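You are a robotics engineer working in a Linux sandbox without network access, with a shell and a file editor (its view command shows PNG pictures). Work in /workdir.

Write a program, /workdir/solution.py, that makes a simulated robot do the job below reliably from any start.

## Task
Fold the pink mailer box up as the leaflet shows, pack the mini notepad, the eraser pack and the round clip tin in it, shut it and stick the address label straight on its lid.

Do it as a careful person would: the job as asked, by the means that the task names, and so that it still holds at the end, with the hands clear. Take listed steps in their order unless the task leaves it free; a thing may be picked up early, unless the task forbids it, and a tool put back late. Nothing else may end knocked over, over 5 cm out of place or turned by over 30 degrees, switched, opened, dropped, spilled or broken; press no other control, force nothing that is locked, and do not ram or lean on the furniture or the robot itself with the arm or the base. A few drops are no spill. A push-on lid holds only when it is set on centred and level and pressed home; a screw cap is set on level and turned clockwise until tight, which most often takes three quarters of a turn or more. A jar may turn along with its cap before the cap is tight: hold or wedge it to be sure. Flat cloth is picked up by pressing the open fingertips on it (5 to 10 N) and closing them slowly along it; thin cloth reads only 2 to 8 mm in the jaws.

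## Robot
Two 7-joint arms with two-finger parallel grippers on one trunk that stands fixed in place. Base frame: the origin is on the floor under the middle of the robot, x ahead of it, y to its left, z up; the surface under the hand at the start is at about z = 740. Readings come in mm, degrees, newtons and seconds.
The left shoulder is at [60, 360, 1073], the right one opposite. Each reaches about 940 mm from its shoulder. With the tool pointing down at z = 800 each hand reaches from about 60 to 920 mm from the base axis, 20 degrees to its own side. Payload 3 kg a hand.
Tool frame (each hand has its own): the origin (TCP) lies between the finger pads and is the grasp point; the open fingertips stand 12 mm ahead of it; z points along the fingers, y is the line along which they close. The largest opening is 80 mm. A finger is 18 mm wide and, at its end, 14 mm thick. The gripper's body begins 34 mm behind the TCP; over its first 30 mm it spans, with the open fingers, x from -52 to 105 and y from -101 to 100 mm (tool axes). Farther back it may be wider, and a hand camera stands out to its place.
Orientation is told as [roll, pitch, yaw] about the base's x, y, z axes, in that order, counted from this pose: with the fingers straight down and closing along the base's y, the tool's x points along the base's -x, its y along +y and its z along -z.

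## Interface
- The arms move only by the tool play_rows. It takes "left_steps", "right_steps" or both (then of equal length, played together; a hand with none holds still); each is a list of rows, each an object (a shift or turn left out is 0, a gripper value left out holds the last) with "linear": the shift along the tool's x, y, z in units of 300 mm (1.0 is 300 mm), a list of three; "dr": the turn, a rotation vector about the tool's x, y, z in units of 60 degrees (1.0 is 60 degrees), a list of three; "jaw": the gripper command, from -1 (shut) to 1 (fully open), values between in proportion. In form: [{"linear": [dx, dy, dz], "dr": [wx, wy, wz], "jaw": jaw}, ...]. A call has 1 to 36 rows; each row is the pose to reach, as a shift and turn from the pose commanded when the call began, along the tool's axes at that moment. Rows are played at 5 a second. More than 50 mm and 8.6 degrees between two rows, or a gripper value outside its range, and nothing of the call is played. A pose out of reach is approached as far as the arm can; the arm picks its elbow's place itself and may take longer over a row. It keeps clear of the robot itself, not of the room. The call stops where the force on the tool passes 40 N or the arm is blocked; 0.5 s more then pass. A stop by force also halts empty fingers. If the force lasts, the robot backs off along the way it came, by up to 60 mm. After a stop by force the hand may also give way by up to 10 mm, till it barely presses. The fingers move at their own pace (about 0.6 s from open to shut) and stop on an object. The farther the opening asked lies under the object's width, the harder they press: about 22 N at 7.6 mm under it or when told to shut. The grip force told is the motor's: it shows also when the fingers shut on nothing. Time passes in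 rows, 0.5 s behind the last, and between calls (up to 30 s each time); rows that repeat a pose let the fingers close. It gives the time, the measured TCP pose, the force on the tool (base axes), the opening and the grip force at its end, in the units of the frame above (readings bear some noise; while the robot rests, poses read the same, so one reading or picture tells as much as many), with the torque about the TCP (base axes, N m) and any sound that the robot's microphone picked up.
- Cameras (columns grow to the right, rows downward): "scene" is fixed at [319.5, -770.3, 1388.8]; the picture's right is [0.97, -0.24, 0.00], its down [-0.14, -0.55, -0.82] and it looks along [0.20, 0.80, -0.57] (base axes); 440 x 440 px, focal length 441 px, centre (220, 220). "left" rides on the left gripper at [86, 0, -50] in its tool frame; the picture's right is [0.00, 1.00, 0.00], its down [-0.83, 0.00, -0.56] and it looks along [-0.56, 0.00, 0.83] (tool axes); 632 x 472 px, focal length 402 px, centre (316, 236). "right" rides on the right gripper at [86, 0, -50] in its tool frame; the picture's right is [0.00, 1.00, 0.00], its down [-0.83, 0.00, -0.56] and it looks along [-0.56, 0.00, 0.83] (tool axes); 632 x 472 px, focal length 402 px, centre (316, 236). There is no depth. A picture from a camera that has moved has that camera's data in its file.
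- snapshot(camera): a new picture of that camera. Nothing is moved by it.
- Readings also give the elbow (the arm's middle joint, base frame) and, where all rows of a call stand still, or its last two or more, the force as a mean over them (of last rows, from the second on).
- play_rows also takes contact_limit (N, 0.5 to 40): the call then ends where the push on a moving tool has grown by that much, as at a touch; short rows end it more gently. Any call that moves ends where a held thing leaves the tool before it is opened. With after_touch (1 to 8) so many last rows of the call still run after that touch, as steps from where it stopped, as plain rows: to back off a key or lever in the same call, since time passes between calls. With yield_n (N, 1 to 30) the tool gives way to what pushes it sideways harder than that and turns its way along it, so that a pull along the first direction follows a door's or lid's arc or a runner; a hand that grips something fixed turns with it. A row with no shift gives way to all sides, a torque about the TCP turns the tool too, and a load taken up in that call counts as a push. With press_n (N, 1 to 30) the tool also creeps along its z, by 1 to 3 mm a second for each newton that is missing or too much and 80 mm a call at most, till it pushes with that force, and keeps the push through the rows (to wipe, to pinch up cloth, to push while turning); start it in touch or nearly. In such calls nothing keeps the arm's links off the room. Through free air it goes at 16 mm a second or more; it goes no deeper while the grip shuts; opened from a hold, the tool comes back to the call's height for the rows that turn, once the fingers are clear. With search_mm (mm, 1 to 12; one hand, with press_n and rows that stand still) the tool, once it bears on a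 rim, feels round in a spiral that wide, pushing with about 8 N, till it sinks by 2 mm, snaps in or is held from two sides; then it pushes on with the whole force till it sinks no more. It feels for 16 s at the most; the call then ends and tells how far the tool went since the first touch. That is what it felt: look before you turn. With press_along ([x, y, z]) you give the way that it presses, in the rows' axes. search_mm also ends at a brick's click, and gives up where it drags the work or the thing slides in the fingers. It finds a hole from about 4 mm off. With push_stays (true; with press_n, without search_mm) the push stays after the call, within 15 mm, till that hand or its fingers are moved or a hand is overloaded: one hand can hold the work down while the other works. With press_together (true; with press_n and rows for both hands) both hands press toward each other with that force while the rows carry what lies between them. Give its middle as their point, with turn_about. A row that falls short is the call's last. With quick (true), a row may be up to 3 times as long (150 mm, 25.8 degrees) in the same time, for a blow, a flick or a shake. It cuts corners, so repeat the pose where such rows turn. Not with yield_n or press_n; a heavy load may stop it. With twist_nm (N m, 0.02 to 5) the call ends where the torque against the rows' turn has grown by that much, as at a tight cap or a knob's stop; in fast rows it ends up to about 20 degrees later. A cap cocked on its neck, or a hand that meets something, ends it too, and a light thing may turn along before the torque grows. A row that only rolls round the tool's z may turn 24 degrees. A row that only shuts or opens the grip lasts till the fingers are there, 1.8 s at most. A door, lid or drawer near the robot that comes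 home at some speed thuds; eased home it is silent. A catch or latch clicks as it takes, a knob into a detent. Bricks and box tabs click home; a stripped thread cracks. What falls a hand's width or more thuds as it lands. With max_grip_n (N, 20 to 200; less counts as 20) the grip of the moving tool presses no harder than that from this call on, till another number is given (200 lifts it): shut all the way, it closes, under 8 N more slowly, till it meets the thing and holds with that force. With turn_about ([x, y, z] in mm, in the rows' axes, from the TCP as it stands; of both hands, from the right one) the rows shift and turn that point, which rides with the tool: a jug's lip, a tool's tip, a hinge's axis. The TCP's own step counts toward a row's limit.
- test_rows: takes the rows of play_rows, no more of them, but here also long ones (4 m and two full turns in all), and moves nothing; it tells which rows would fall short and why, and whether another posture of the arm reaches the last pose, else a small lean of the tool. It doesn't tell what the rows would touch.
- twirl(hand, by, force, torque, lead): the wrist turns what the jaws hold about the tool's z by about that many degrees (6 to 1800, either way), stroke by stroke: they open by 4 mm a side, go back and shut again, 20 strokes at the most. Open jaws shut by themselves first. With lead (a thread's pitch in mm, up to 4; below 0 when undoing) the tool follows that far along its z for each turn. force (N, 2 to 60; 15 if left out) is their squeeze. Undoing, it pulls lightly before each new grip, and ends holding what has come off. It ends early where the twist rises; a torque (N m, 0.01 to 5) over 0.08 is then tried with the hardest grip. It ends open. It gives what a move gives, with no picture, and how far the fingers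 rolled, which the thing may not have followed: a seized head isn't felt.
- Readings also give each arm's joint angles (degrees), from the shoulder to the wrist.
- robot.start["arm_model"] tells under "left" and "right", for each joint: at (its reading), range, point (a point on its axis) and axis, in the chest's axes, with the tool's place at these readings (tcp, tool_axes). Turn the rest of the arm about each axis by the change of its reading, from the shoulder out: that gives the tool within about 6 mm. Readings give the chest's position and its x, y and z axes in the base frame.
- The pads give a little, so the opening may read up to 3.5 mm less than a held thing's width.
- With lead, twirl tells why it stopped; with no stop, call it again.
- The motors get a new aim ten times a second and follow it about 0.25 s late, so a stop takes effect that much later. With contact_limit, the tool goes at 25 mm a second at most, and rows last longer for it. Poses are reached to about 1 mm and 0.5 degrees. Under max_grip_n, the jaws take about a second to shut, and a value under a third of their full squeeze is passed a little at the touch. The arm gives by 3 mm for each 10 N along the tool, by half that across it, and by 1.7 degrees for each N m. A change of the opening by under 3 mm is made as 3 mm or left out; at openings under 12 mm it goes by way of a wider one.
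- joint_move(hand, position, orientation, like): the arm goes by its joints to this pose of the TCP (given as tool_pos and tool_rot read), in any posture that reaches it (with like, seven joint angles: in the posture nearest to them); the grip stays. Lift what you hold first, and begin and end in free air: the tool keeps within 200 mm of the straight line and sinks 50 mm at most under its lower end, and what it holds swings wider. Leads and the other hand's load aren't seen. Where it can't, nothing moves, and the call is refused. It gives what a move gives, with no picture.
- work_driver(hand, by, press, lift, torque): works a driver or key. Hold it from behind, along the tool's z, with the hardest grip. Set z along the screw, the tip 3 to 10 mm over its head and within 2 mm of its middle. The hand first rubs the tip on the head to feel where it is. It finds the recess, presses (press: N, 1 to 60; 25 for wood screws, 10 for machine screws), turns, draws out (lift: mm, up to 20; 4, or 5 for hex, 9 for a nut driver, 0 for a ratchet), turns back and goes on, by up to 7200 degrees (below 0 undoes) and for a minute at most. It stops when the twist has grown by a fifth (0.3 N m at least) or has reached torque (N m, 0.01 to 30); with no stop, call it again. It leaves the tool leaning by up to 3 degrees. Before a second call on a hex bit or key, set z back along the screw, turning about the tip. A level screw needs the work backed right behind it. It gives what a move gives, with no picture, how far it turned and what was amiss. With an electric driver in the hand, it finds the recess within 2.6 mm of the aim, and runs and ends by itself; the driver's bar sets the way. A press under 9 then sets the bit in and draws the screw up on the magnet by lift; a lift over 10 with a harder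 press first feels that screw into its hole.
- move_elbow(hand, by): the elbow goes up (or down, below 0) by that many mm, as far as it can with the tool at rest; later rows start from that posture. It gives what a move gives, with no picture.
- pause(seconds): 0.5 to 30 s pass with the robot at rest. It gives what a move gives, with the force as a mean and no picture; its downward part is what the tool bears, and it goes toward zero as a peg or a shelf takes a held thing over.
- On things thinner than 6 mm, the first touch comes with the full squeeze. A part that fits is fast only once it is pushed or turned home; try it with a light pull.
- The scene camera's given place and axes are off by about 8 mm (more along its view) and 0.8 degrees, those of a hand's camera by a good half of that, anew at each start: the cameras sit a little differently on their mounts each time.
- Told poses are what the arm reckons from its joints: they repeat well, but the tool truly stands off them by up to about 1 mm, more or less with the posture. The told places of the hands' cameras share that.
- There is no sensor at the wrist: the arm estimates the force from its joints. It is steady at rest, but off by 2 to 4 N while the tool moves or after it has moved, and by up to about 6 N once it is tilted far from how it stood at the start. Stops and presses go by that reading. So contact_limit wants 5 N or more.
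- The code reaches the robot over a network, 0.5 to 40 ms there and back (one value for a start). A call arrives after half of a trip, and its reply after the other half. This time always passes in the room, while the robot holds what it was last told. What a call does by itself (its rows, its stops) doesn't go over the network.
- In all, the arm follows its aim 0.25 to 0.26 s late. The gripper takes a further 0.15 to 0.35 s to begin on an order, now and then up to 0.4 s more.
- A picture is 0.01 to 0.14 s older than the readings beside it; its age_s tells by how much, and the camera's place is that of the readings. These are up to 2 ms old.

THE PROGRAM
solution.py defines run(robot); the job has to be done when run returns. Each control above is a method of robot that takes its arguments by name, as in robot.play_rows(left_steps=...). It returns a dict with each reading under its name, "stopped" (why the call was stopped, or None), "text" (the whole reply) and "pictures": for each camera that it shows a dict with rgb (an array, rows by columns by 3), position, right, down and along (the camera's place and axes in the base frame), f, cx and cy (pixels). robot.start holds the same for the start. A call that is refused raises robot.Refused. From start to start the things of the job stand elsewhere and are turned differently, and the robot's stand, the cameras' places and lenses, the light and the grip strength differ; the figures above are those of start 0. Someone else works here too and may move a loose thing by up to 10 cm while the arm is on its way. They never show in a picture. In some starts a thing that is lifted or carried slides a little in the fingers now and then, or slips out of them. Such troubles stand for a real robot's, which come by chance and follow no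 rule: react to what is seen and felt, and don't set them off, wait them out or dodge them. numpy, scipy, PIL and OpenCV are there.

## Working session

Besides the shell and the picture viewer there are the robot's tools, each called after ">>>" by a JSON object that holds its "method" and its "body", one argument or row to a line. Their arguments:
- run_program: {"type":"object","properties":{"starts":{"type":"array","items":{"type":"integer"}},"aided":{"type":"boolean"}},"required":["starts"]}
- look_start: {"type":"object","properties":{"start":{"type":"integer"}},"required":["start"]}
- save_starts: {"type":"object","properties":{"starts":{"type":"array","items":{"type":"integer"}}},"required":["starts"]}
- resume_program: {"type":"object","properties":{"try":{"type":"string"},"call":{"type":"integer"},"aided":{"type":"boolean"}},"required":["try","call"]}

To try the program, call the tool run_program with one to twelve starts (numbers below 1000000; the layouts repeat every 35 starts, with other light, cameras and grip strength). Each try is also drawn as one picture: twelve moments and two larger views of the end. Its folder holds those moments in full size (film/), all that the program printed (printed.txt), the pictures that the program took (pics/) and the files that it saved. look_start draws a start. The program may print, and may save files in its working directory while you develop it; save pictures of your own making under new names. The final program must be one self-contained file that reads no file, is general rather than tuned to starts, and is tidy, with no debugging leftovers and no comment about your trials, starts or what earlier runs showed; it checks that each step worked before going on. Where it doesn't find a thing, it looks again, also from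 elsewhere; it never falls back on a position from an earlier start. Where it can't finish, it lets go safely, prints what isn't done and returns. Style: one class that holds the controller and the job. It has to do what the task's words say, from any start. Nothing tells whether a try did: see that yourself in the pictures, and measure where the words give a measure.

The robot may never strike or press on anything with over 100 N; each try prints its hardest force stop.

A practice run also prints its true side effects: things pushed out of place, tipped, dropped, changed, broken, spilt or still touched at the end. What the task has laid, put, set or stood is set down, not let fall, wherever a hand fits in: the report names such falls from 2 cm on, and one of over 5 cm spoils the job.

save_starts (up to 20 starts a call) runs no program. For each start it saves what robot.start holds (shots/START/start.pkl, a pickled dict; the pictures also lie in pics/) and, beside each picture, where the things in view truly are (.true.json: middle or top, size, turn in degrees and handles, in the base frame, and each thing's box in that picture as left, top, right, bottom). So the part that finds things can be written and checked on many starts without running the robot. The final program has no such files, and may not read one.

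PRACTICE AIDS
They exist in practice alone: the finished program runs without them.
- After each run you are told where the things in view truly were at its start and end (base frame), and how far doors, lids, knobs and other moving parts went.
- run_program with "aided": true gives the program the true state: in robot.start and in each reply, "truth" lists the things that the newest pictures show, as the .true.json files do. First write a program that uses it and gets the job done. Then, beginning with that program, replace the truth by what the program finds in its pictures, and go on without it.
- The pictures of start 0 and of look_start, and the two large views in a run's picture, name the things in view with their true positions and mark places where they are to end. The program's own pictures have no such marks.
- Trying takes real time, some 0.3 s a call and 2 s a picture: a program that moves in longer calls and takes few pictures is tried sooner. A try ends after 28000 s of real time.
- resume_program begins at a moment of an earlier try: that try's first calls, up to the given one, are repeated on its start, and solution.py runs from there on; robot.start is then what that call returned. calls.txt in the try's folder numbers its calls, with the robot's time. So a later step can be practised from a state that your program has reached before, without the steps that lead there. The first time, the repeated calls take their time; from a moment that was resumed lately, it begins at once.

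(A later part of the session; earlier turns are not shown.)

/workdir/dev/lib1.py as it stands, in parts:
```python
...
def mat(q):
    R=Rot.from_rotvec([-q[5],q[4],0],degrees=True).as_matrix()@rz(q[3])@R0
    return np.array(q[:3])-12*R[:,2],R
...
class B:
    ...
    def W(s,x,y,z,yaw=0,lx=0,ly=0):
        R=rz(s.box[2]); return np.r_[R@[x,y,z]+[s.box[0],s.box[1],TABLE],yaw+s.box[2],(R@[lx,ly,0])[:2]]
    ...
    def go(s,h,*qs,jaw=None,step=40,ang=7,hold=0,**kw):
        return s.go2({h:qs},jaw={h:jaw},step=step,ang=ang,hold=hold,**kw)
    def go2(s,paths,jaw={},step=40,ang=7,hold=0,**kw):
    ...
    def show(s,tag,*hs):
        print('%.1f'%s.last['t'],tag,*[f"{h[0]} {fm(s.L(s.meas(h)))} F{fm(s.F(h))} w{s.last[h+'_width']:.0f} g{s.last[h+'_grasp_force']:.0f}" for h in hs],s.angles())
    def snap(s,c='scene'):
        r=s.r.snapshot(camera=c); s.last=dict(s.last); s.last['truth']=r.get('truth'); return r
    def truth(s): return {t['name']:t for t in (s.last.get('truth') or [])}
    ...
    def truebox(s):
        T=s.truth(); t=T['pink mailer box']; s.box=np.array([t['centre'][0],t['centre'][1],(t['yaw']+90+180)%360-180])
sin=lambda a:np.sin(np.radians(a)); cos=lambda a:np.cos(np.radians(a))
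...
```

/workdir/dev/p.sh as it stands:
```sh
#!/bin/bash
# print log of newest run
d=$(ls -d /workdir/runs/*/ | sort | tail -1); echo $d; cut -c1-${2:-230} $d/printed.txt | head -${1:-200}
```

```bash
cd /workdir; dev/p.sh 20 170
```

```text
/workdir/runs/018_start0/
5.1 push r [276 0 2.2 0 -0 -0] F[-1.7 1.9 0.4] w80 g0 box[430 -3.0 742],-10,0
8.7 free r [32 -30 101 90 -0 -0] F[-1.4 1.8 0] w80 g0 box[430 -3.0 742],-10,0
11.8 in r [-95 -30 -12.1 90 -29.9 -0] F[-0.7 1.7 -1.4] w76 g0 box[430 -3.0 742],-10,0
13.5 shut r [-86 -30 -6.8 90 -29.9 -0] F[-0.4 1.1 -0] w56 g0 box[429 -2.0 742],-10,0
14.8 press r [-86 -29.7 -11.7 90 -31 -0] F[-2.8 -2.4 12.7] w57 g2 box[429 -2.0 742],-10,0
16.2 tight r [-85 -29.7 -11.3 90 -31 -0] F[0 -3.0 14.5] w54 g5 box[429 -2.0 742],-10,0
17.9 to 15 r [-88 -29.5 -4.1 90 -15.8 -0] F[-1.3 -3.2 11.0] w54 g3 fw=5 box[429 -2.0 742],-10,0
19.7 to 30 r [-88 -29.2 4.0 90 -0.8 -0] F[-1.4 -1.9 7.1] w54 g3 fw=20 box[429 -2.0 741],-10,0
21.4 to 45 r [-86 -29.2 12.0 90 13.9 -0] F[-4.2 -0.5 9.0] w52 g1 fw=36 box[429 -2.0 741],-10,0
23.2 to 60 r [-82 -29.2 20.7 90 29.0 -0] F[-3.0 -0 15.6] w51 g0 fw=52 box[429 -2.0 741],-10,0
25.0 back r [-89 -29.9 5.7 90 0 0] F[-0.6 1.6 -0.4] w52 g0 fw=23 box[429 -3.0 742],-10,0
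27.9 free r [-93 -31 66 90 0 0] F[-0.3 1.8 -1.2] w80 g0 fw=23 box[429 -3.0 742],-10,0
31.0 in r [-98 -30 -0.6 90 -30.0 0] F[0 3.0 1.0] w51 g0 fw=23 box[429 -3.0 742],-10,0
32.8 shut r [-89 -29.8 4.1 90 -30.0 0] F[-0.3 1.7 0.8] w31 g0 fw=17 box[426 -3.0 742],-11,0
33.7 press r [-89 -29.7 2.5 90 -30 0] F[-0.3 1.3 1.3] w31 g0 fw=17 box[426 -3.0 742],-11,0
34.8 tight r [-90 -29.6 2.5 90 -30.0 0] F[-0 1.2 1.4] w27 g0 fw=17 box[426 -3.0 742],-11,0
37.4 to 58 r [-81 -29.6 21.4 90 4.9 -0] F[-0.6 0.5 -1.4] w28 g2 bw=2 fw=40 box[431 -3.0 744],-10,2
39.1 to 83 r [-71 -29.7 30 90 29.4 -0] F[-2.1 0.5 2.0] w28 g2 bw=2 fw=64 box[433 -3.0 744],-10,2
   | stopped in row 6 (right hand): the held thing left the tool; the commanded pose is now the measured one
41.0 back r [-84 -29.9 19.6 90 -0 0] F[-1.4 1.2 -1.0] w27 g0 bw=2 fw=36 box[430 -3.0 744],-10,2
```

```bash
cd /workdir; sed -n '18,26p' runs/018_start0/calls.txt | cut -c1-120; cat dev/lib1.py > solution.py; cat >> solution.py <<'E'
def run(robot):
    b=B(robot); b.snap(); b.truebox(); W=b.W; h='right'
    def fw():
        for c in ('scene','right','left'):
            if 'pink mailer box front wall' in b.truth(): return b.truth()['pink mailer box front wall']['now']
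            b.snap(c)
    def Fk(t,rho,r,g,dz=0):
        P=np.array([-56.5-r*cos(t)+1.5*sin(t),1.5+r*sin(t)+1.5*cos(t)])+g/2*np.array([-cos(rho),-sin(rho)])
        return W(P[0],-30,P[1]+.5+dz,90,-rho,0)
    def G(t,rho,r): f=90-rho-t; return max(3,(68.8-r)*sin(f)+3*cos(f)-5)
    t0=fw(); print(t0)
    for k,(rho,r,end,wait) in enumerate(((35,26,90,0),(35,28,105,0),(35,28,120,0),(30,28,120,5),(25,28,130,0))):
        rho=min(rho,90-t0)
        g=G(t0,rho,r)
        up=np.r_[-sin(rho),0,cos(rho),0,0,0]
        b.go(h,Fk(t0,rho,r,g+10)+50*up,jaw=g+25)
        b.go(h,Fk(t0,rho,r,g+10),step=15,hold=1)
        b.go(h,Fk(90-rho,rho,r,3,-1),jaw=0,step=3,hold=3); fw(); b.show('shut',h)
        b.go(h,*[Fk(t,90-t,r,3,-2) for t in np.linspace(90-rho,end,8)[1:]],hold=2+5*wait); fw(); b.show('to %.0f'%end,h)
        if b.last['stopped']: return
        b.go(h,*[Fk(t,90-t,r,3,0) for t in np.linspace(end,end-35,6)[1:]],hold=1); b.show('back',h)
        b.go(h,b.cmd[h],jaw=50,hold=2)
        q=b.cmd[h]; b.go(h,q-55*np.r_[mat(q)[1][:,2],0,0,0]); b.snap(); t0=fw(); b.show('free',h)
        b.last=robot.pause(seconds=3); b.show('wait',h)
        b.snap(); b.truebox()
E
```

```text
18 25.0 s play_rows
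19 25.9 s play_rows
20 27.0 s play_rows
21 27.9 s play_rows
22 28.0 s snapshot
23 29.5 s play_rows
24 31.0 s play_rows
25 32.8 s play_rows
26 33.7 s play_rows
```

>>> {"method": "resume_program", "body": {
  "try": "018_start0",
  "call": 22,
  "aided": true
}}

```text
start 0: the program ran to its end; ended at 118 s after 52 calls; force stops 0; side effects: none; picture: runs/019_start0/film.png
truly, at the start (base frame, mm): pink mailer box middle [461.0, -8.0, 741.0], turned -100.0 degrees; mini notepad middle [459.0, 330.0, 748.0], turned -101.0 degrees; pink mailer box inside top [464.0, -9.0, 743.0], turned -100.0 degrees; eraser pack middle [623.0, 186.0, 748.0], turned -102.0 degrees; round clip tin middle [407.0, 236.0, 748.0], turned 23.0 degrees; address label middle [624.0, -355.0, 815.0], turned -104.0 degrees; pink mailer box right lid wing middle [619.0, -146.0, 741.0], turned to 0.0 degrees (shut 90.0, open 0.0); pink mailer box right back ear middle [528.0, -137.0, 741.0], turned to 0.0 degrees (shut 90.0, open 0.0); pink mailer box lid middle [638.0, -40.0, 741.0], turned to -0.0 degrees (shut 90.0, open 0.0); pink mailer box right outer wall middle [438.0, -134.0, 741.0], turned to -0.0 degrees (shut 90.0, open 0.0); pink mailer box back wall middle [550.0, -24.0, 741.0], turned to -0.0 degrees (shut 90.0, open 0.0); pink mailer box right wall top middle [431.0, -171.0, 741.0], turned to 0.0 degrees (shut 90.0, open 0.0); label feeder middle [666.0, -365.0, 777.0], turned -104.0 degrees; pink mailer box right inner wall middle [424.0, -208.0, 741.0], turned to 0.0 degrees (shut 90.0, open 0.0); pink mailer box tuck flap middle [722.0, -56.0, 741.0], turned to -0.0 degrees (shut 90.0, open 0.0); pink mailer box right front ear middle [352.0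, -105.0, 741.0], turned to -0.0 degrees (shut 90.0, open 0.0)
truly, at the end (base frame, mm): pink mailer box middle [436.0, -7.0, 742.0], turned -101.0 degrees; pink mailer box inside top [440.0, -7.0, 743.0], turned -101.0 degrees; eraser pack middle [623.0, 186.0, 748.0], turned -102.0 degrees; address label middle [624.0, -355.0, 815.0], turned -104.0 degrees; pink mailer box front wall middle [370.0, 6.0, 774.0], turned to 72.0 degrees (shut 90.0, open 0.0); pink mailer box right front ear middle [348.0, -107.0, 773.0], turned to 0.0 degrees (shut 90.0, open 0.0); pink mailer box right outer wall middle [411.0, -132.0, 742.0], turned to -0.0 degrees (shut 90.0, open 0.0); pink mailer box left front ear middle [392.0, 119.0, 773.0], turned to 0.0 degrees (shut 90.0, open 0.0); pink mailer box right wall top middle [404.0, -170.0, 741.0], turned to 0.0 degrees (shut 90.0, open 0.0); pink mailer box back wall middle [525.0, -24.0, 741.0], turned to -0.0 degrees (shut 90.0, open 0.0); pink mailer box right back ear middle [502.0, -137.0, 742.0], turned to 0.1 degrees (shut 90.0, open 0.0); pink mailer box left outer wall middle [460.0, 119.0, 742.0], turned to 0.0 degrees (shut 90.0, open 0.0); pink mailer box right inner wall middle [397.0, -206.0, 742.0], turned to 0.0 degrees (shut 90.0, open 0.0); pink mailer box left back ear middle [546.0, 89.0, 742.0], turned to 0.2 degrees (shut 90.0, open 0.0); pink mailer box left wall top middle [467.0, 156.0, 742.0], turned to -0.0 degrees (shut 90.0, open 0.0); pink mailer box lid middle [613.0, -41.0, 742.0], turned to 0.2 degrees (shut 90.0, open 0.0)
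truly, parts that move: pink mailer box right lid wing turns from 90 (shut) to 0 (open) degrees: 0 at the start, 0 to 0 on the way, 0 at the end; pink mailer box right back ear turns from 90 (shut) to 0 (open) degrees: 0 at the start, 0 to 0.1 on the way, 0.1 at the end; pink mailer box lid turns from 90 (shut) to 0 (open) degrees: -0 at the start, -0 to 0.2 on the way, 0.2 at the end; pink mailer box right outer wall turns from 90 (shut) to 0 (open) degrees: -0 at the start, -0 to 0.1 on the way, -0 at the end; pink mailer box back wall turns from 90 (shut) to 0 (open) degrees: -0 at the start, -0 to 0.6 on the way, -0 at the end; pink mailer box right wall top turns from 90 (shut) to 0 (open) degrees: 0 at the start, 0 to 0 on the way, 0 at the end; pink mailer box right inner wall turns from 90 (shut) to 0 (open) degrees: 0 at the start, 0 to 0 on the way, 0 at the end; pink mailer box tuck flap turns from 90 (shut) to 0 (open) degrees: -0 at the start, -0 to -0 on the way, -0 at the end
22.8
34.4 shut r [-72 -29.4 23.4 90 -35 0] F[-1.5 2.0 3.5] w3 g22 fw=53 box[430 -3.0 741],-10,0
36.7 to 90 r [-56 -29.4 29.1 90 -0.4 0] F[-4.3 1.3 7.2] w3 g22 fw=89 box[430 -3.0 741],-10,0
39.1 back r [-71 -29.9 24.0 90 -35 -0] F[2.2 1.2 2.2] w3 g22 fw=54 box[430 -4.0 742],-10,0
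41.7 free r [-103 -29.8 69 90 -35 0] F[2.5 2.2 -0] w50 g0 fw=44 box[430 -4.0 742],-11,0
45.3 wait r [-103 -29.8 68 90 -35 0] F[2.2 2.1 0] w50 g0 fw=44 box[430 -4.0 742],-11,0
50.0 shut r [-73 -29.2 24.5 90 -35 0] F[0.5 1.4 2.0] w3 g22 fw=54 box[431 -4.0 741],-11,0
53.7 to 105 r [-49 -29.5 29.0 90 14.8 0] F[-3.9 -0.5 6.1] w3 g22 fw=105 box[431 -4.0 741],-11,0
56.1 back r [-66 -29.8 28.4 90 -20.3 0] F[-0 0.7 -1.0] w3 g22 fw=70 box[430 -5.0 742],-11,0
58.7 free r [-85 -29.8 80 90 -20.0 0] F[-0.7 3.0 -1.0] w50 g0 fw=52 box[430 -5.0 742],-11,0
62.3 wait r [-85 -29.8 80 90 -20.0 0] F[-1.5 3.0 -0.9] w50 g0 fw=52 box[430 -5.0 742],-11,0
66.5 shut r [-73 -29.5 24.3 90 -35 0] F[-0.7 1.2 1.0] w3 g22 fw=55 box[430 -5.0 742],-11,0
70.3 to 120 r [-42 -29.7 25.9 90 29.8 -0] F[-0.7 -0 7.0] w3 g22 fw=120 box[431 -5.0 741],-11,0
72.6 back r [-59 -29.3 30 90 -5.0 0] F[0 1.2 0.3] w3 g22 fw=85 box[430 -5.0 742],-11,0
75.5 free r [-63 -31 84 90 -5.1 0] F[-0.4 0.5 -0.7] w50 g0 fw=61 box[433 -6.0 742],-11,0
79.0 wait r [-64 -30 84 90 -5.1 0] F[-1.7 0.7 -0] w50 g0 fw=61 box[433 -6.0 742],-11,0
83.5 shut r [-70 -29.9 25.6 90 -29.2 -0] F[-1.1 0.9 2.2] w3 g22 fw=61 box[433 -6.0 741],-11,0
92.7 to 120 r [-42 -29.9 25.6 90 30.0 -0] F[-1.8 1.2 3.7] w3 g22 fw=120 box[434 -6.0 741],-11,0
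95.1 back r [-59 -29.6 30 90 -5.1 -0] F[-0.8 2.3 0.3] w3 g22 fw=84 box[433 -6.0 742],-11,0
97.9 free r [-63 -30 84 90 -5.1 -0] F[-0.8 2.1 -0.9] w50 g0 fw=70 box[433 -6.0 742],-11,0
101.5 wait r [-64 -29.8 84 90 -5.2 -0] F[-0.9 1.4 0] w50 g0 fw=70 box[433 -6.0 742],-11,0
105.7 shut r [-66 -29.7 27.6 90 -20.6 0] F[0.5 1.5 1.0] w3 g23 fw=69 box[433 -6.0 742],-11,0
109.5 to 130 r [-37 -29.4 24.5 90 39 -0.4] F[-2.9 -0.4 9.0] w3 g22 fw=128 box[435 -6.0 742],-11,1
111.6 back r [-54 -29.7 30 90 4.9 -0] F[-1.3 -0.3 0.4] w3 g22 fw=94 box[433 -6.0 742],-11,0
114.4 free r [-50 -29.8 84 90 4.8 -0] F[-1.5 1.9 -0.4] w50 g0 fw=72 box[436 -7.0 742],-11,0
118.0 wait r [-49 -29.9 84 90 4.8 -0] F[-1.3 1.9 -0.5] w50 g0 fw=72 box[436 -7.0 742],-11,0
```

```bash
cd /workdir; dev/p.sh 14 170
```

```text
/workdir/runs/019_start0/
22.8
34.4 shut r [-72 -29.4 23.4 90 -35 0] F[-1.5 2.0 3.5] w3 g22 fw=53 box[430 -3.0 741],-10,0
36.7 to 90 r [-56 -29.4 29.1 90 -0.4 0] F[-4.3 1.3 7.2] w3 g22 fw=89 box[430 -3.0 741],-10,0
39.1 back r [-71 -29.9 24.0 90 -35 -0] F[2.2 1.2 2.2] w3 g22 fw=54 box[430 -4.0 742],-10,0
41.7 free r [-103 -29.8 69 90 -35 0] F[2.5 2.2 -0] w50 g0 fw=44 box[430 -4.0 742],-11,0
45.3 wait r [-103 -29.8 68 90 -35 0] F[2.2 2.1 0] w50 g0 fw=44 box[430 -4.0 742],-11,0
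50.0 shut r [-73 -29.2 24.5 90 -35 0] F[0.5 1.4 2.0] w3 g22 fw=54 box[431 -4.0 741],-11,0
53.7 to 105 r [-49 -29.5 29.0 90 14.8 0] F[-3.9 -0.5 6.1] w3 g22 fw=105 box[431 -4.0 741],-11,0
56.1 back r [-66 -29.8 28.4 90 -20.3 0] F[-0 0.7 -1.0] w3 g22 fw=70 box[430 -5.0 742],-11,0
58.7 free r [-85 -29.8 80 90 -20.0 0] F[-0.7 3.0 -1.0] w50 g0 fw=52 box[430 -5.0 742],-11,0
62.3 wait r [-85 -29.8 80 90 -20.0 0] F[-1.5 3.0 -0.9] w50 g0 fw=52 box[430 -5.0 742],-11,0
66.5 shut r [-73 -29.5 24.3 90 -35 0] F[-0.7 1.2 1.0] w3 g22 fw=55 box[430 -5.0 742],-11,0
70.3 to 120 r [-42 -29.7 25.9 90 29.8 -0] F[-0.7 -0 7.0] w3 g22 fw=120 box[431 -5.0 741],-11,0
72.6 back r [-59 -29.3 30 90 -5.0 0] F[0 1.2 0.3] w3 g22 fw=85 box[430 -5.0 742],-11,0
```

```bash
cd /workdir; ls; cat dev/lib1.py; ls runs; cat solution.py | tail -80
```

```text
dev
pics
runs
shots
solution.py
start0
view
import numpy as np, cv2, json, time, pickle
from scipy.spatial.transform import Rotation as Rot
np.set_printoptions(precision=1,suppress=True,linewidth=200)
R0=np.diag([-1.,1,-1]); TABLE=740.
def rz(a): return Rot.from_euler('z',a,degrees=True).as_matrix()
def rpy(r,p,y): return Rot.from_euler('xyz',[r,p,y],degrees=True).as_matrix()@R0
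def mat(q):
    R=Rot.from_rotvec([-q[5],q[4],0],degrees=True).as_matrix()@rz(q[3])@R0
    return np.array(q[:3])-12*R[:,2],R
def vec(p,R,near):
    up=-R[:,2]; a=np.degrees(np.arccos(np.clip(up[2],-1,1))); d=up[:2]/max(np.linalg.norm(up[:2]),1e-9)*a
    M=Rot.from_rotvec([-d[1],d[0],0],degrees=True).as_matrix().T@R@R0
    y=np.degrees(np.arctan2(M[1,0],M[0,0])); y=near+(y-near+180)%360-180
    return np.r_[p+12*R[:,2],y,d]
fm=lambda v:'['+' '.join('%.0f'%x if abs(x)>30 or abs(x)<.25 else '%.1f'%x for x in v)+']'
class B:
    def __init__(s,robot):
        s.r=robot; s.last=robot.start; s.cmd={}
        for h in('left','right'):
            s.cmd[h]=s.meas(h)
        s.box=np.zeros(3); s.t0=time.time()
    def meas(s,h):
        j=s.last[h+'_joint angles']; p=np.array(s.last[h+'_tool_pos'],float)
        az=np.degrees(np.arctan2(p[1]-(360 if h=='left' else -360),p[0]-60))
        return vec(p,rpy(*s.last[h+'_tool_rot']),s.cmd[h][3] if h in s.cmd else az-j[6])
    def sync(s,h): s.cmd[h]=s.meas(h)
    def W(s,x,y,z,yaw=0,lx=0,ly=0):
        R=rz(s.box[2]); return np.r_[R@[x,y,z]+[s.box[0],s.box[1],TABLE],yaw+s.box[2],(R@[lx,ly,0])[:2]]
    def L(s,q):
        R=rz(-s.box[2]); return np.r_[R@(q[:3]-[s.box[0],s.box[1],TABLE]),q[3]-s.box[2],(R@[q[4],q[5],0])[:2]]
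    def F(s,h): return rz(-s.box[2])@s.last[h+'_wrist_force']
    def go(s,h,*qs,jaw=None,step=40,ang=7,hold=0,**kw):
        return s.go2({h:qs},jaw={h:jaw},step=step,ang=ang,hold=hold,**kw)
    def go2(s,paths,jaw={},step=40,ang=7,hold=0,**kw):
        s.log=getattr(s,'log',[])
        P={}
        for h,qs in paths.items():
            P[h]=[]; a=s.cmd[h]
            for q in qs:
                q=np.array(q,float)
                if len(q)==6: q=np.r_[q,np.nan if jaw.get(h) is None else jaw[h]]
                a=np.r_[a[:6],q[6]]; da=abs(q[3]-a[3])+np.linalg.norm(q[4:6]-a[4:6])
                n=max(1,int(np.ceil(max((np.linalg.norm(q[:3]-a[:3])+da*.21)/step,da/ang))))
                P[h]+=[a+(q-a)*k/n for k in range(1,n+1)]; a=q
        n=max(len(v) for v in P.values())+hold
        for h in P: P[h]+=[P[h][-1]]*(n-len(P[h]))
        for i in range(0,n,36):
            args={}
            for h in P:
                p0,Ra=mat(s.cmd[h]); rows=[]
                for q in P[h][i:i+36]:
                    p,R=mat(q)
                    row=dict(linear=(Ra.T@(p-p0)/300).tolist(),dr=(Rot.from_matrix(Ra.T@R).as_rotvec(degrees=True)/60).tolist())
                    if q[6]==q[6]: row['jaw']=float(np.clip(q[6]/40-1,-1,1))
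                    rows.append(row)
                args[h+'_steps']=rows
            s.last=s.r.play_rows(**args,**kw)
            for h in P: s.cmd[h]=P[h][i:i+36][-1][:6]
            s.log.append({k:v for k,v in s.last.items() if k!='pictures'}); pickle.dump(s.log,open('log.pkl','wb'))
            for l in s.last['text'].split('\n'):
                if not l.startswith(('t:','left_','right_','chest','stops so','left joints','right joints')): print('   |',l[:200])
            if s.last['stopped'] or 'out of reach' in s.last['text']:
                for h in P: s.sync(h)
                break
        return s.last
    def show(s,tag,*hs):
        print('%.1f'%s.last['t'],tag,*[f"{h[0]} {fm(s.L(s.meas(h)))} F{fm(s.F(h))} w{s.last[h+'_width']:.0f} g{s.last[h+'_grasp_force']:.0f}" for h in hs],s.angles())
    def snap(s,c='scene'):
        r=s.r.snapshot(camera=c); s.last=dict(s.last); s.last['truth']=r.get('truth'); return r
    def truth(s): return {t['name']:t for t in (s.last.get('truth') or [])}
    def angles(s):
        T=s.truth(); o=[]
        for n,t in sorted(T.items()):
            if 'now' in t and abs(t['now'])>1.5: o.append(''.join(w[0] for w in n.split()[3:])+('d' if n.endswith('lid') else '')+'=%.0f'%t['now'])
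        if 'pink mailer box' in T:
            t=T['pink mailer box']; o.append(f"box{fm(t['centre'])},{t['yaw']+90:.0f},{t['tilt']}")
        return ' '.join(o)
    def truebox(s):
        T=s.truth(); t=T['pink mailer box']; s.box=np.array([t['centre'][0],t['centre'][1],(t['yaw']+90+180)%360-180])
sin=lambda a:np.sin(np.radians(a)); cos=lambda a:np.cos(np.radians(a))
def _test(s,paths,show=True):
    args={}
    n=max(len(v) for v in paths.values())
    for h,qs in paths.items():
        p0,Ra=mat(s.cmd[h]); rows=[]
        for q in list(qs)+[qs[-1]]*(n-len(qs)):
            p,R=mat(q); rows.append(dict(linear=(Ra.T@(p-p0)/300).tolist(),dr=(Rot.from_matrix(Ra.T@R).as_rotvec(degrees=True)/60).tolist()))
        args[h+'_steps']=rows
    try: r=s.r.test_rows(**args)
    except Exception as e: return 'REF '+str(e)[:200]
    return r['text']
B.test=_test
003_start0
004_start0
005_start26
006_start26
007_start26
008_start26
009_start26
010_start0
011_start0
012_start0
013_start0
014_start0
015_start0
016_start0
017_start0
018_start0
019_start0
            P[h]=[]; a=s.cmd[h]
            for q in qs:
                q=np.array(q,float)
                if len(q)==6: q=np.r_[q,np.nan if jaw.get(h) is None else jaw[h]]
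                a=np.r_[a[:6],q[6]]; da=abs(q[3]-a[3])+np.linalg.norm(q[4:6]-a[4:6])
                n=max(1,int(np.ceil(max((np.linalg.norm(q[:3]-a[:3])+da*.21)/step,da/ang))))
                P[h]+=[a+(q-a)*k/n for k in range(1,n+1)]; a=q
        n=max(len(v) for v in P.values())+hold
        for h in P: P[h]+=[P[h][-1]]*(n-len(P[h]))
        for i in range(0,n,36):
            args={}
            for h in P:
                p0,Ra=mat(s.cmd[h]); rows=[]
                for q in P[h][i:i+36]:
                    p,R=mat(q)
                    row=dict(linear=(Ra.T@(p-p0)/300).tolist(),dr=(Rot.from_matrix(Ra.T@R).as_rotvec(degrees=True)/60).tolist())
                    if q[6]==q[6]: row['jaw']=float(np.clip(q[6]/40-1,-1,1))
                    rows.append(row)
                args[h+'_steps']=rows
            s.last=s.r.play_rows(**args,**kw)
            for h in P: s.cmd[h]=P[h][i:i+36][-1][:6]
            s.log.append({k:v for k,v in s.last.items() if k!='pictures'}); pickle.dump(s.log,open('log.pkl','wb'))
            for l in s.last['text'].split('\n'):
                if not l.startswith(('t:','left_','right_','chest','stops so','left joints','right joints')): print('   |',l[:200])
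            if s.last['stopped'] or 'out of reach' in s.last['text']:
                for h in P: s.sync(h)
                break
        return s.last
    def show(s,tag,*hs):
        print('%.1f'%s.last['t'],tag,*[f"{h[0]} {fm(s.L(s.meas(h)))} F{fm(s.F(h))} w{s.last[h+'_width']:.0f} g{s.last[h+'_grasp_force']:.0f}" for h in hs],s.angles())
    def snap(s,c='scene'):
        r=s.r.snapshot(camera=c); s.last=dict(s.last); s.last['truth']=r.get('truth'); return r
    def truth(s): return {t['name']:t for t in (s.last.get('truth') or [])}
    def angles(s):
        T=s.truth(); o=[]
        for n,t in sorted(T.items()):
            if 'now' in t and abs(t['now'])>1.5: o.append(''.join(w[0] for w in n.split()[3:])+('d' if n.endswith('lid') else '')+'=%.0f'%t['now'])
        if 'pink mailer box' in T:
            t=T['pink mailer box']; o.append(f"box{fm(t['centre'])},{t['yaw']+90:.0f},{t['tilt']}")
        return ' '.join(o)
    def truebox(s):
        T=s.truth(); t=T['pink mailer box']; s.box=np.array([t['centre'][0],t['centre'][1],(t['yaw']+90+180)%360-180])
sin=lambda a:np.sin(np.radians(a)); cos=lambda a:np.cos(np.radians(a))
def _test(s,paths,show=True):
    args={}
    n=max(len(v) for v in paths.values())
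    for h,qs in paths.items():
        p0,Ra=mat(s.cmd[h]); rows=[]
        for q in list(qs)+[qs[-1]]*(n-len(qs)):
            p,R=mat(q); rows.append(dict(linear=(Ra.T@(p-p0)/300).tolist(),dr=(Rot.from_matrix(Ra.T@R).as_rotvec(degrees=True)/60).tolist()))
        args[h+'_steps']=rows
    try: r=s.r.test_rows(**args)
    except Exception as e: return 'REF '+str(e)[:200]
    return r['text']
B.test=_test
def run(robot):
    b=B(robot); b.snap(); b.truebox(); W=b.W; h='right'
    def fw():
        for c in ('scene','right','left'):
            if 'pink mailer box front wall' in b.truth(): return b.truth()['pink mailer box front wall']['now']
            b.snap(c)
    def Fk(t,rho,r,g,dz=0):
        P=np.array([-56.5-r*cos(t)+1.5*sin(t),1.5+r*sin(t)+1.5*cos(t)])+g/2*np.array([-cos(rho),-sin(rho)])
        return W(P[0],-30,P[1]+.5+dz,90,-rho,0)
    def G(t,rho,r): f=90-rho-t; return max(3,(68.8-r)*sin(f)+3*cos(f)-5)
    t0=fw(); print(t0)
    for k,(rho,r,end,wait) in enumerate(((35,26,90,0),(35,28,105,0),(35,28,120,0),(30,28,120,5),(25,28,130,0))):
        rho=min(rho,90-t0)
        g=G(t0,rho,r)
        up=np.r_[-sin(rho),0,cos(rho),0,0,0]
        b.go(h,Fk(t0,rho,r,g+10)+50*up,jaw=g+25)
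        b.go(h,Fk(t0,rho,r,g+10),step=15,hold=1)
        b.go(h,Fk(90-rho,rho,r,3,-1),jaw=0,step=3,hold=3); fw(); b.show('shut',h)
        b.go(h,*[Fk(t,90-t,r,3,-2) for t in np.linspace(90-rho,end,8)[1:]],hold=2+5*wait); fw(); b.show('to %.0f'%end,h)
        if b.last['stopped']: return
        b.go(h,*[Fk(t,90-t,r,3,0) for t in np.linspace(end,end-35,6)[1:]],hold=1); b.show('back',h)
        b.go(h,b.cmd[h],jaw=50,hold=2)
        q=b.cmd[h]; b.go(h,q-55*np.r_[mat(q)[1][:,2],0,0,0]); b.snap(); t0=fw(); b.show('free',h)
        b.last=robot.pause(seconds=3); b.show('wait',h)
        b.snap(); b.truebox()
```

View /workdir/start0/pics/000_scene.png

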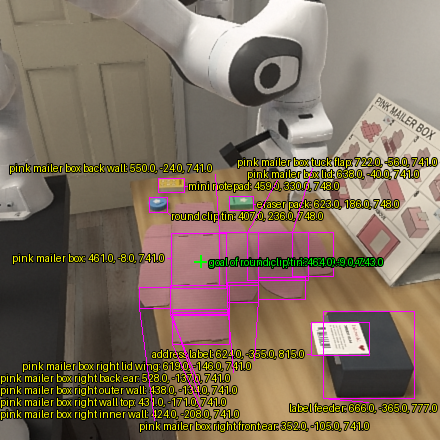

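```bash
cd /workdir; cat runs/019_start0/printed.txt | cut -c1-170 | head -50; tail -5 runs/019_start0/calls.txt; cat dev/p.sh
```

```text
22.8
34.4 shut r [-72 -29.4 23.4 90 -35 0] F[-1.5 2.0 3.5] w3 g22 fw=53 box[430 -3.0 741],-10,0
36.7 to 90 r [-56 -29.4 29.1 90 -0.4 0] F[-4.3 1.3 7.2] w3 g22 fw=89 box[430 -3.0 741],-10,0
39.1 back r [-71 -29.9 24.0 90 -35 -0] F[2.2 1.2 2.2] w3 g22 fw=54 box[430 -4.0 742],-10,0
41.7 free r [-103 -29.8 69 90 -35 0] F[2.5 2.2 -0] w50 g0 fw=44 box[430 -4.0 742],-11,0
45.3 wait r [-103 -29.8 68 90 -35 0] F[2.2 2.1 0] w50 g0 fw=44 box[430 -4.0 742],-11,0
50.0 shut r [-73 -29.2 24.5 90 -35 0] F[0.5 1.4 2.0] w3 g22 fw=54 box[431 -4.0 741],-11,0
53.7 to 105 r [-49 -29.5 29.0 90 14.8 0] F[-3.9 -0.5 6.1] w3 g22 fw=105 box[431 -4.0 741],-11,0
56.1 back r [-66 -29.8 28.4 90 -20.3 0] F[-0 0.7 -1.0] w3 g22 fw=70 box[430 -5.0 742],-11,0
58.7 free r [-85 -29.8 80 90 -20.0 0] F[-0.7 3.0 -1.0] w50 g0 fw=52 box[430 -5.0 742],-11,0
62.3 wait r [-85 -29.8 80 90 -20.0 0] F[-1.5 3.0 -0.9] w50 g0 fw=52 box[430 -5.0 742],-11,0
66.5 shut r [-73 -29.5 24.3 90 -35 0] F[-0.7 1.2 1.0] w3 g22 fw=55 box[430 -5.0 742],-11,0
70.3 to 120 r [-42 -29.7 25.9 90 29.8 -0] F[-0.7 -0 7.0] w3 g22 fw=120 box[431 -5.0 741],-11,0
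72.6 back r [-59 -29.3 30 90 -5.0 0] F[0 1.2 0.3] w3 g22 fw=85 box[430 -5.0 742],-11,0
75.5 free r [-63 -31 84 90 -5.1 0] F[-0.4 0.5 -0.7] w50 g0 fw=61 box[433 -6.0 742],-11,0
79.0 wait r [-64 -30 84 90 -5.1 0] F[-1.7 0.7 -0] w50 g0 fw=61 box[433 -6.0 742],-11,0
83.5 shut r [-70 -29.9 25.6 90 -29.2 -0] F[-1.1 0.9 2.2] w3 g22 fw=61 box[433 -6.0 741],-11,0
92.7 to 120 r [-42 -29.9 25.6 90 30.0 -0] F[-1.8 1.2 3.7] w3 g22 fw=120 box[434 -6.0 741],-11,0
95.1 back r [-59 -29.6 30 90 -5.1 -0] F[-0.8 2.3 0.3] w3 g22 fw=84 box[433 -6.0 742],-11,0
97.9 free r [-63 -30 84 90 -5.1 -0] F[-0.8 2.1 -0.9] w50 g0 fw=70 box[433 -6.0 742],-11,0
101.5 wait r [-64 -29.8 84 90 -5.2 -0] F[-0.9 1.4 0] w50 g0 fw=70 box[433 -6.0 742],-11,0
105.7 shut r [-66 -29.7 27.6 90 -20.6 0] F[0.5 1.5 1.0] w3 g23 fw=69 box[433 -6.0 742],-11,0
109.5 to 130 r [-37 -29.4 24.5 90 39 -0.4] F[-2.9 -0.4 9.0] w3 g22 fw=128 box[435 -6.0 742],-11,1
111.6 back r [-54 -29.7 30 90 4.9 -0] F[-1.3 -0.3 0.4] w3 g22 fw=94 box[433 -6.0 742],-11,0
114.4 free r [-50 -29.8 84 90 4.8 -0] F[-1.5 1.9 -0.4] w50 g0 fw=72 box[436 -7.0 742],-11,0
118.0 wait r [-49 -29.9 84 90 4.8 -0] F[-1.3 1.9 -0.5] w50 g0 fw=72 box[436 -7.0 742],-11,0
70 113.3 s play_rows
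71 114.4 s play_rows
72 114.5 s snapshot
73 118.0 s pause
74 118.0 s snapshot
#!/bin/bash
# print log of newest run
d=$(ls -d /workdir/runs/*/ | sort | tail -1); echo $d; cut -c1-${2:-230} $d/printed.txt | head -${1:-200}
```

```bash
cd /workdir; cat dev/lib1.py > solution.py; cat >> solution.py <<'EOF'
def run(robot):
    b=B(robot); b.snap(); b.truebox(); W=b.W; h='right'
    def fw():
        for c in ('scene','right','left'):
            if 'pink mailer box front wall' in b.truth(): return b.truth()['pink mailer box front wall']['now']
            b.snap(c)
    def Fk(t,rho,r,g,dz=0):
        P=np.array([-56.5-r*cos(t)+1.5*sin(t),1.5+r*sin(t)+1.5*cos(t)])+g/2*np.array([-cos(rho),-sin(rho)])
        return W(P[0],-30,P[1]+.5+dz,90,-rho,0)
    t0=fw(); print(t0); r=28; rho=90-t0
    up=np.r_[-sin(rho),0,cos(rho),0,0,0]
    b.go(h,Fk(t0,rho,r,13)+50*up,jaw=28); b.go(h,Fk(t0,rho,r,13),step=15,hold=1)
    b.go(h,Fk(90-rho,rho,r,3,-1),jaw=0,step=3,hold=3)
    b.go(h,*[Fk(t,90-t,r,3,-2) for t in np.linspace(90-rho,120,8)[1:]],hold=1); fw(); b.show('120',h); print(b.last['right_wrist_torque'])
    for k in range(4):
        b.last=robot.pause(seconds=7); print(b.last['t'],b.last['right_wrist_torque'],b.last['right_wrist_force'])
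    b.go(h,*[Fk(t,90-t,r,3,0) for t in np.linspace(120,85,6)[1:]],hold=1); b.show('back',h)
    b.go(h,b.cmd[h],jaw=50,hold=2)
    q=b.cmd[h]; b.go(h,q-65*np.r_[mat(q)[1][:,2],0,0,0]); b.snap(); t0=fw(); b.show('free',h); b.truebox()
    b.go2({'left':[W(170,70,100,-90,0,10),W(170,70,10,-90,0,10)],h:[W(-110,-40,110,0,0,-10),W(-110,-40,55,0,0,-10)]},jaw={'left':70,h:0})
    b.go('left',W(170,70,-1.5,-90,0,10),step=4); b.show('hold','left')
    def P(t,r=52): return W(-56.5-r*cos(t)-1.5*sin(t)-9,-40,1.5+r*sin(t)-1.5*cos(t)+3,0,0,-10)
    for end,wait in ((150,0),(165,0),(178,0),(178,5)):
        b.go(h,*[P(t) for t in np.linspace(70,end,12)],hold=1+5*wait); fw(); b.show('to %d'%end,h,'left')
        b.go(h,*[P(t) for t in np.linspace(end,70,8)[1:]]); b.snap(); fw(); b.show('free',h)
        b.last=robot.pause(seconds=3); b.snap(); fw(); b.show('wait',h)
EOF
```

```text
(no output)
```

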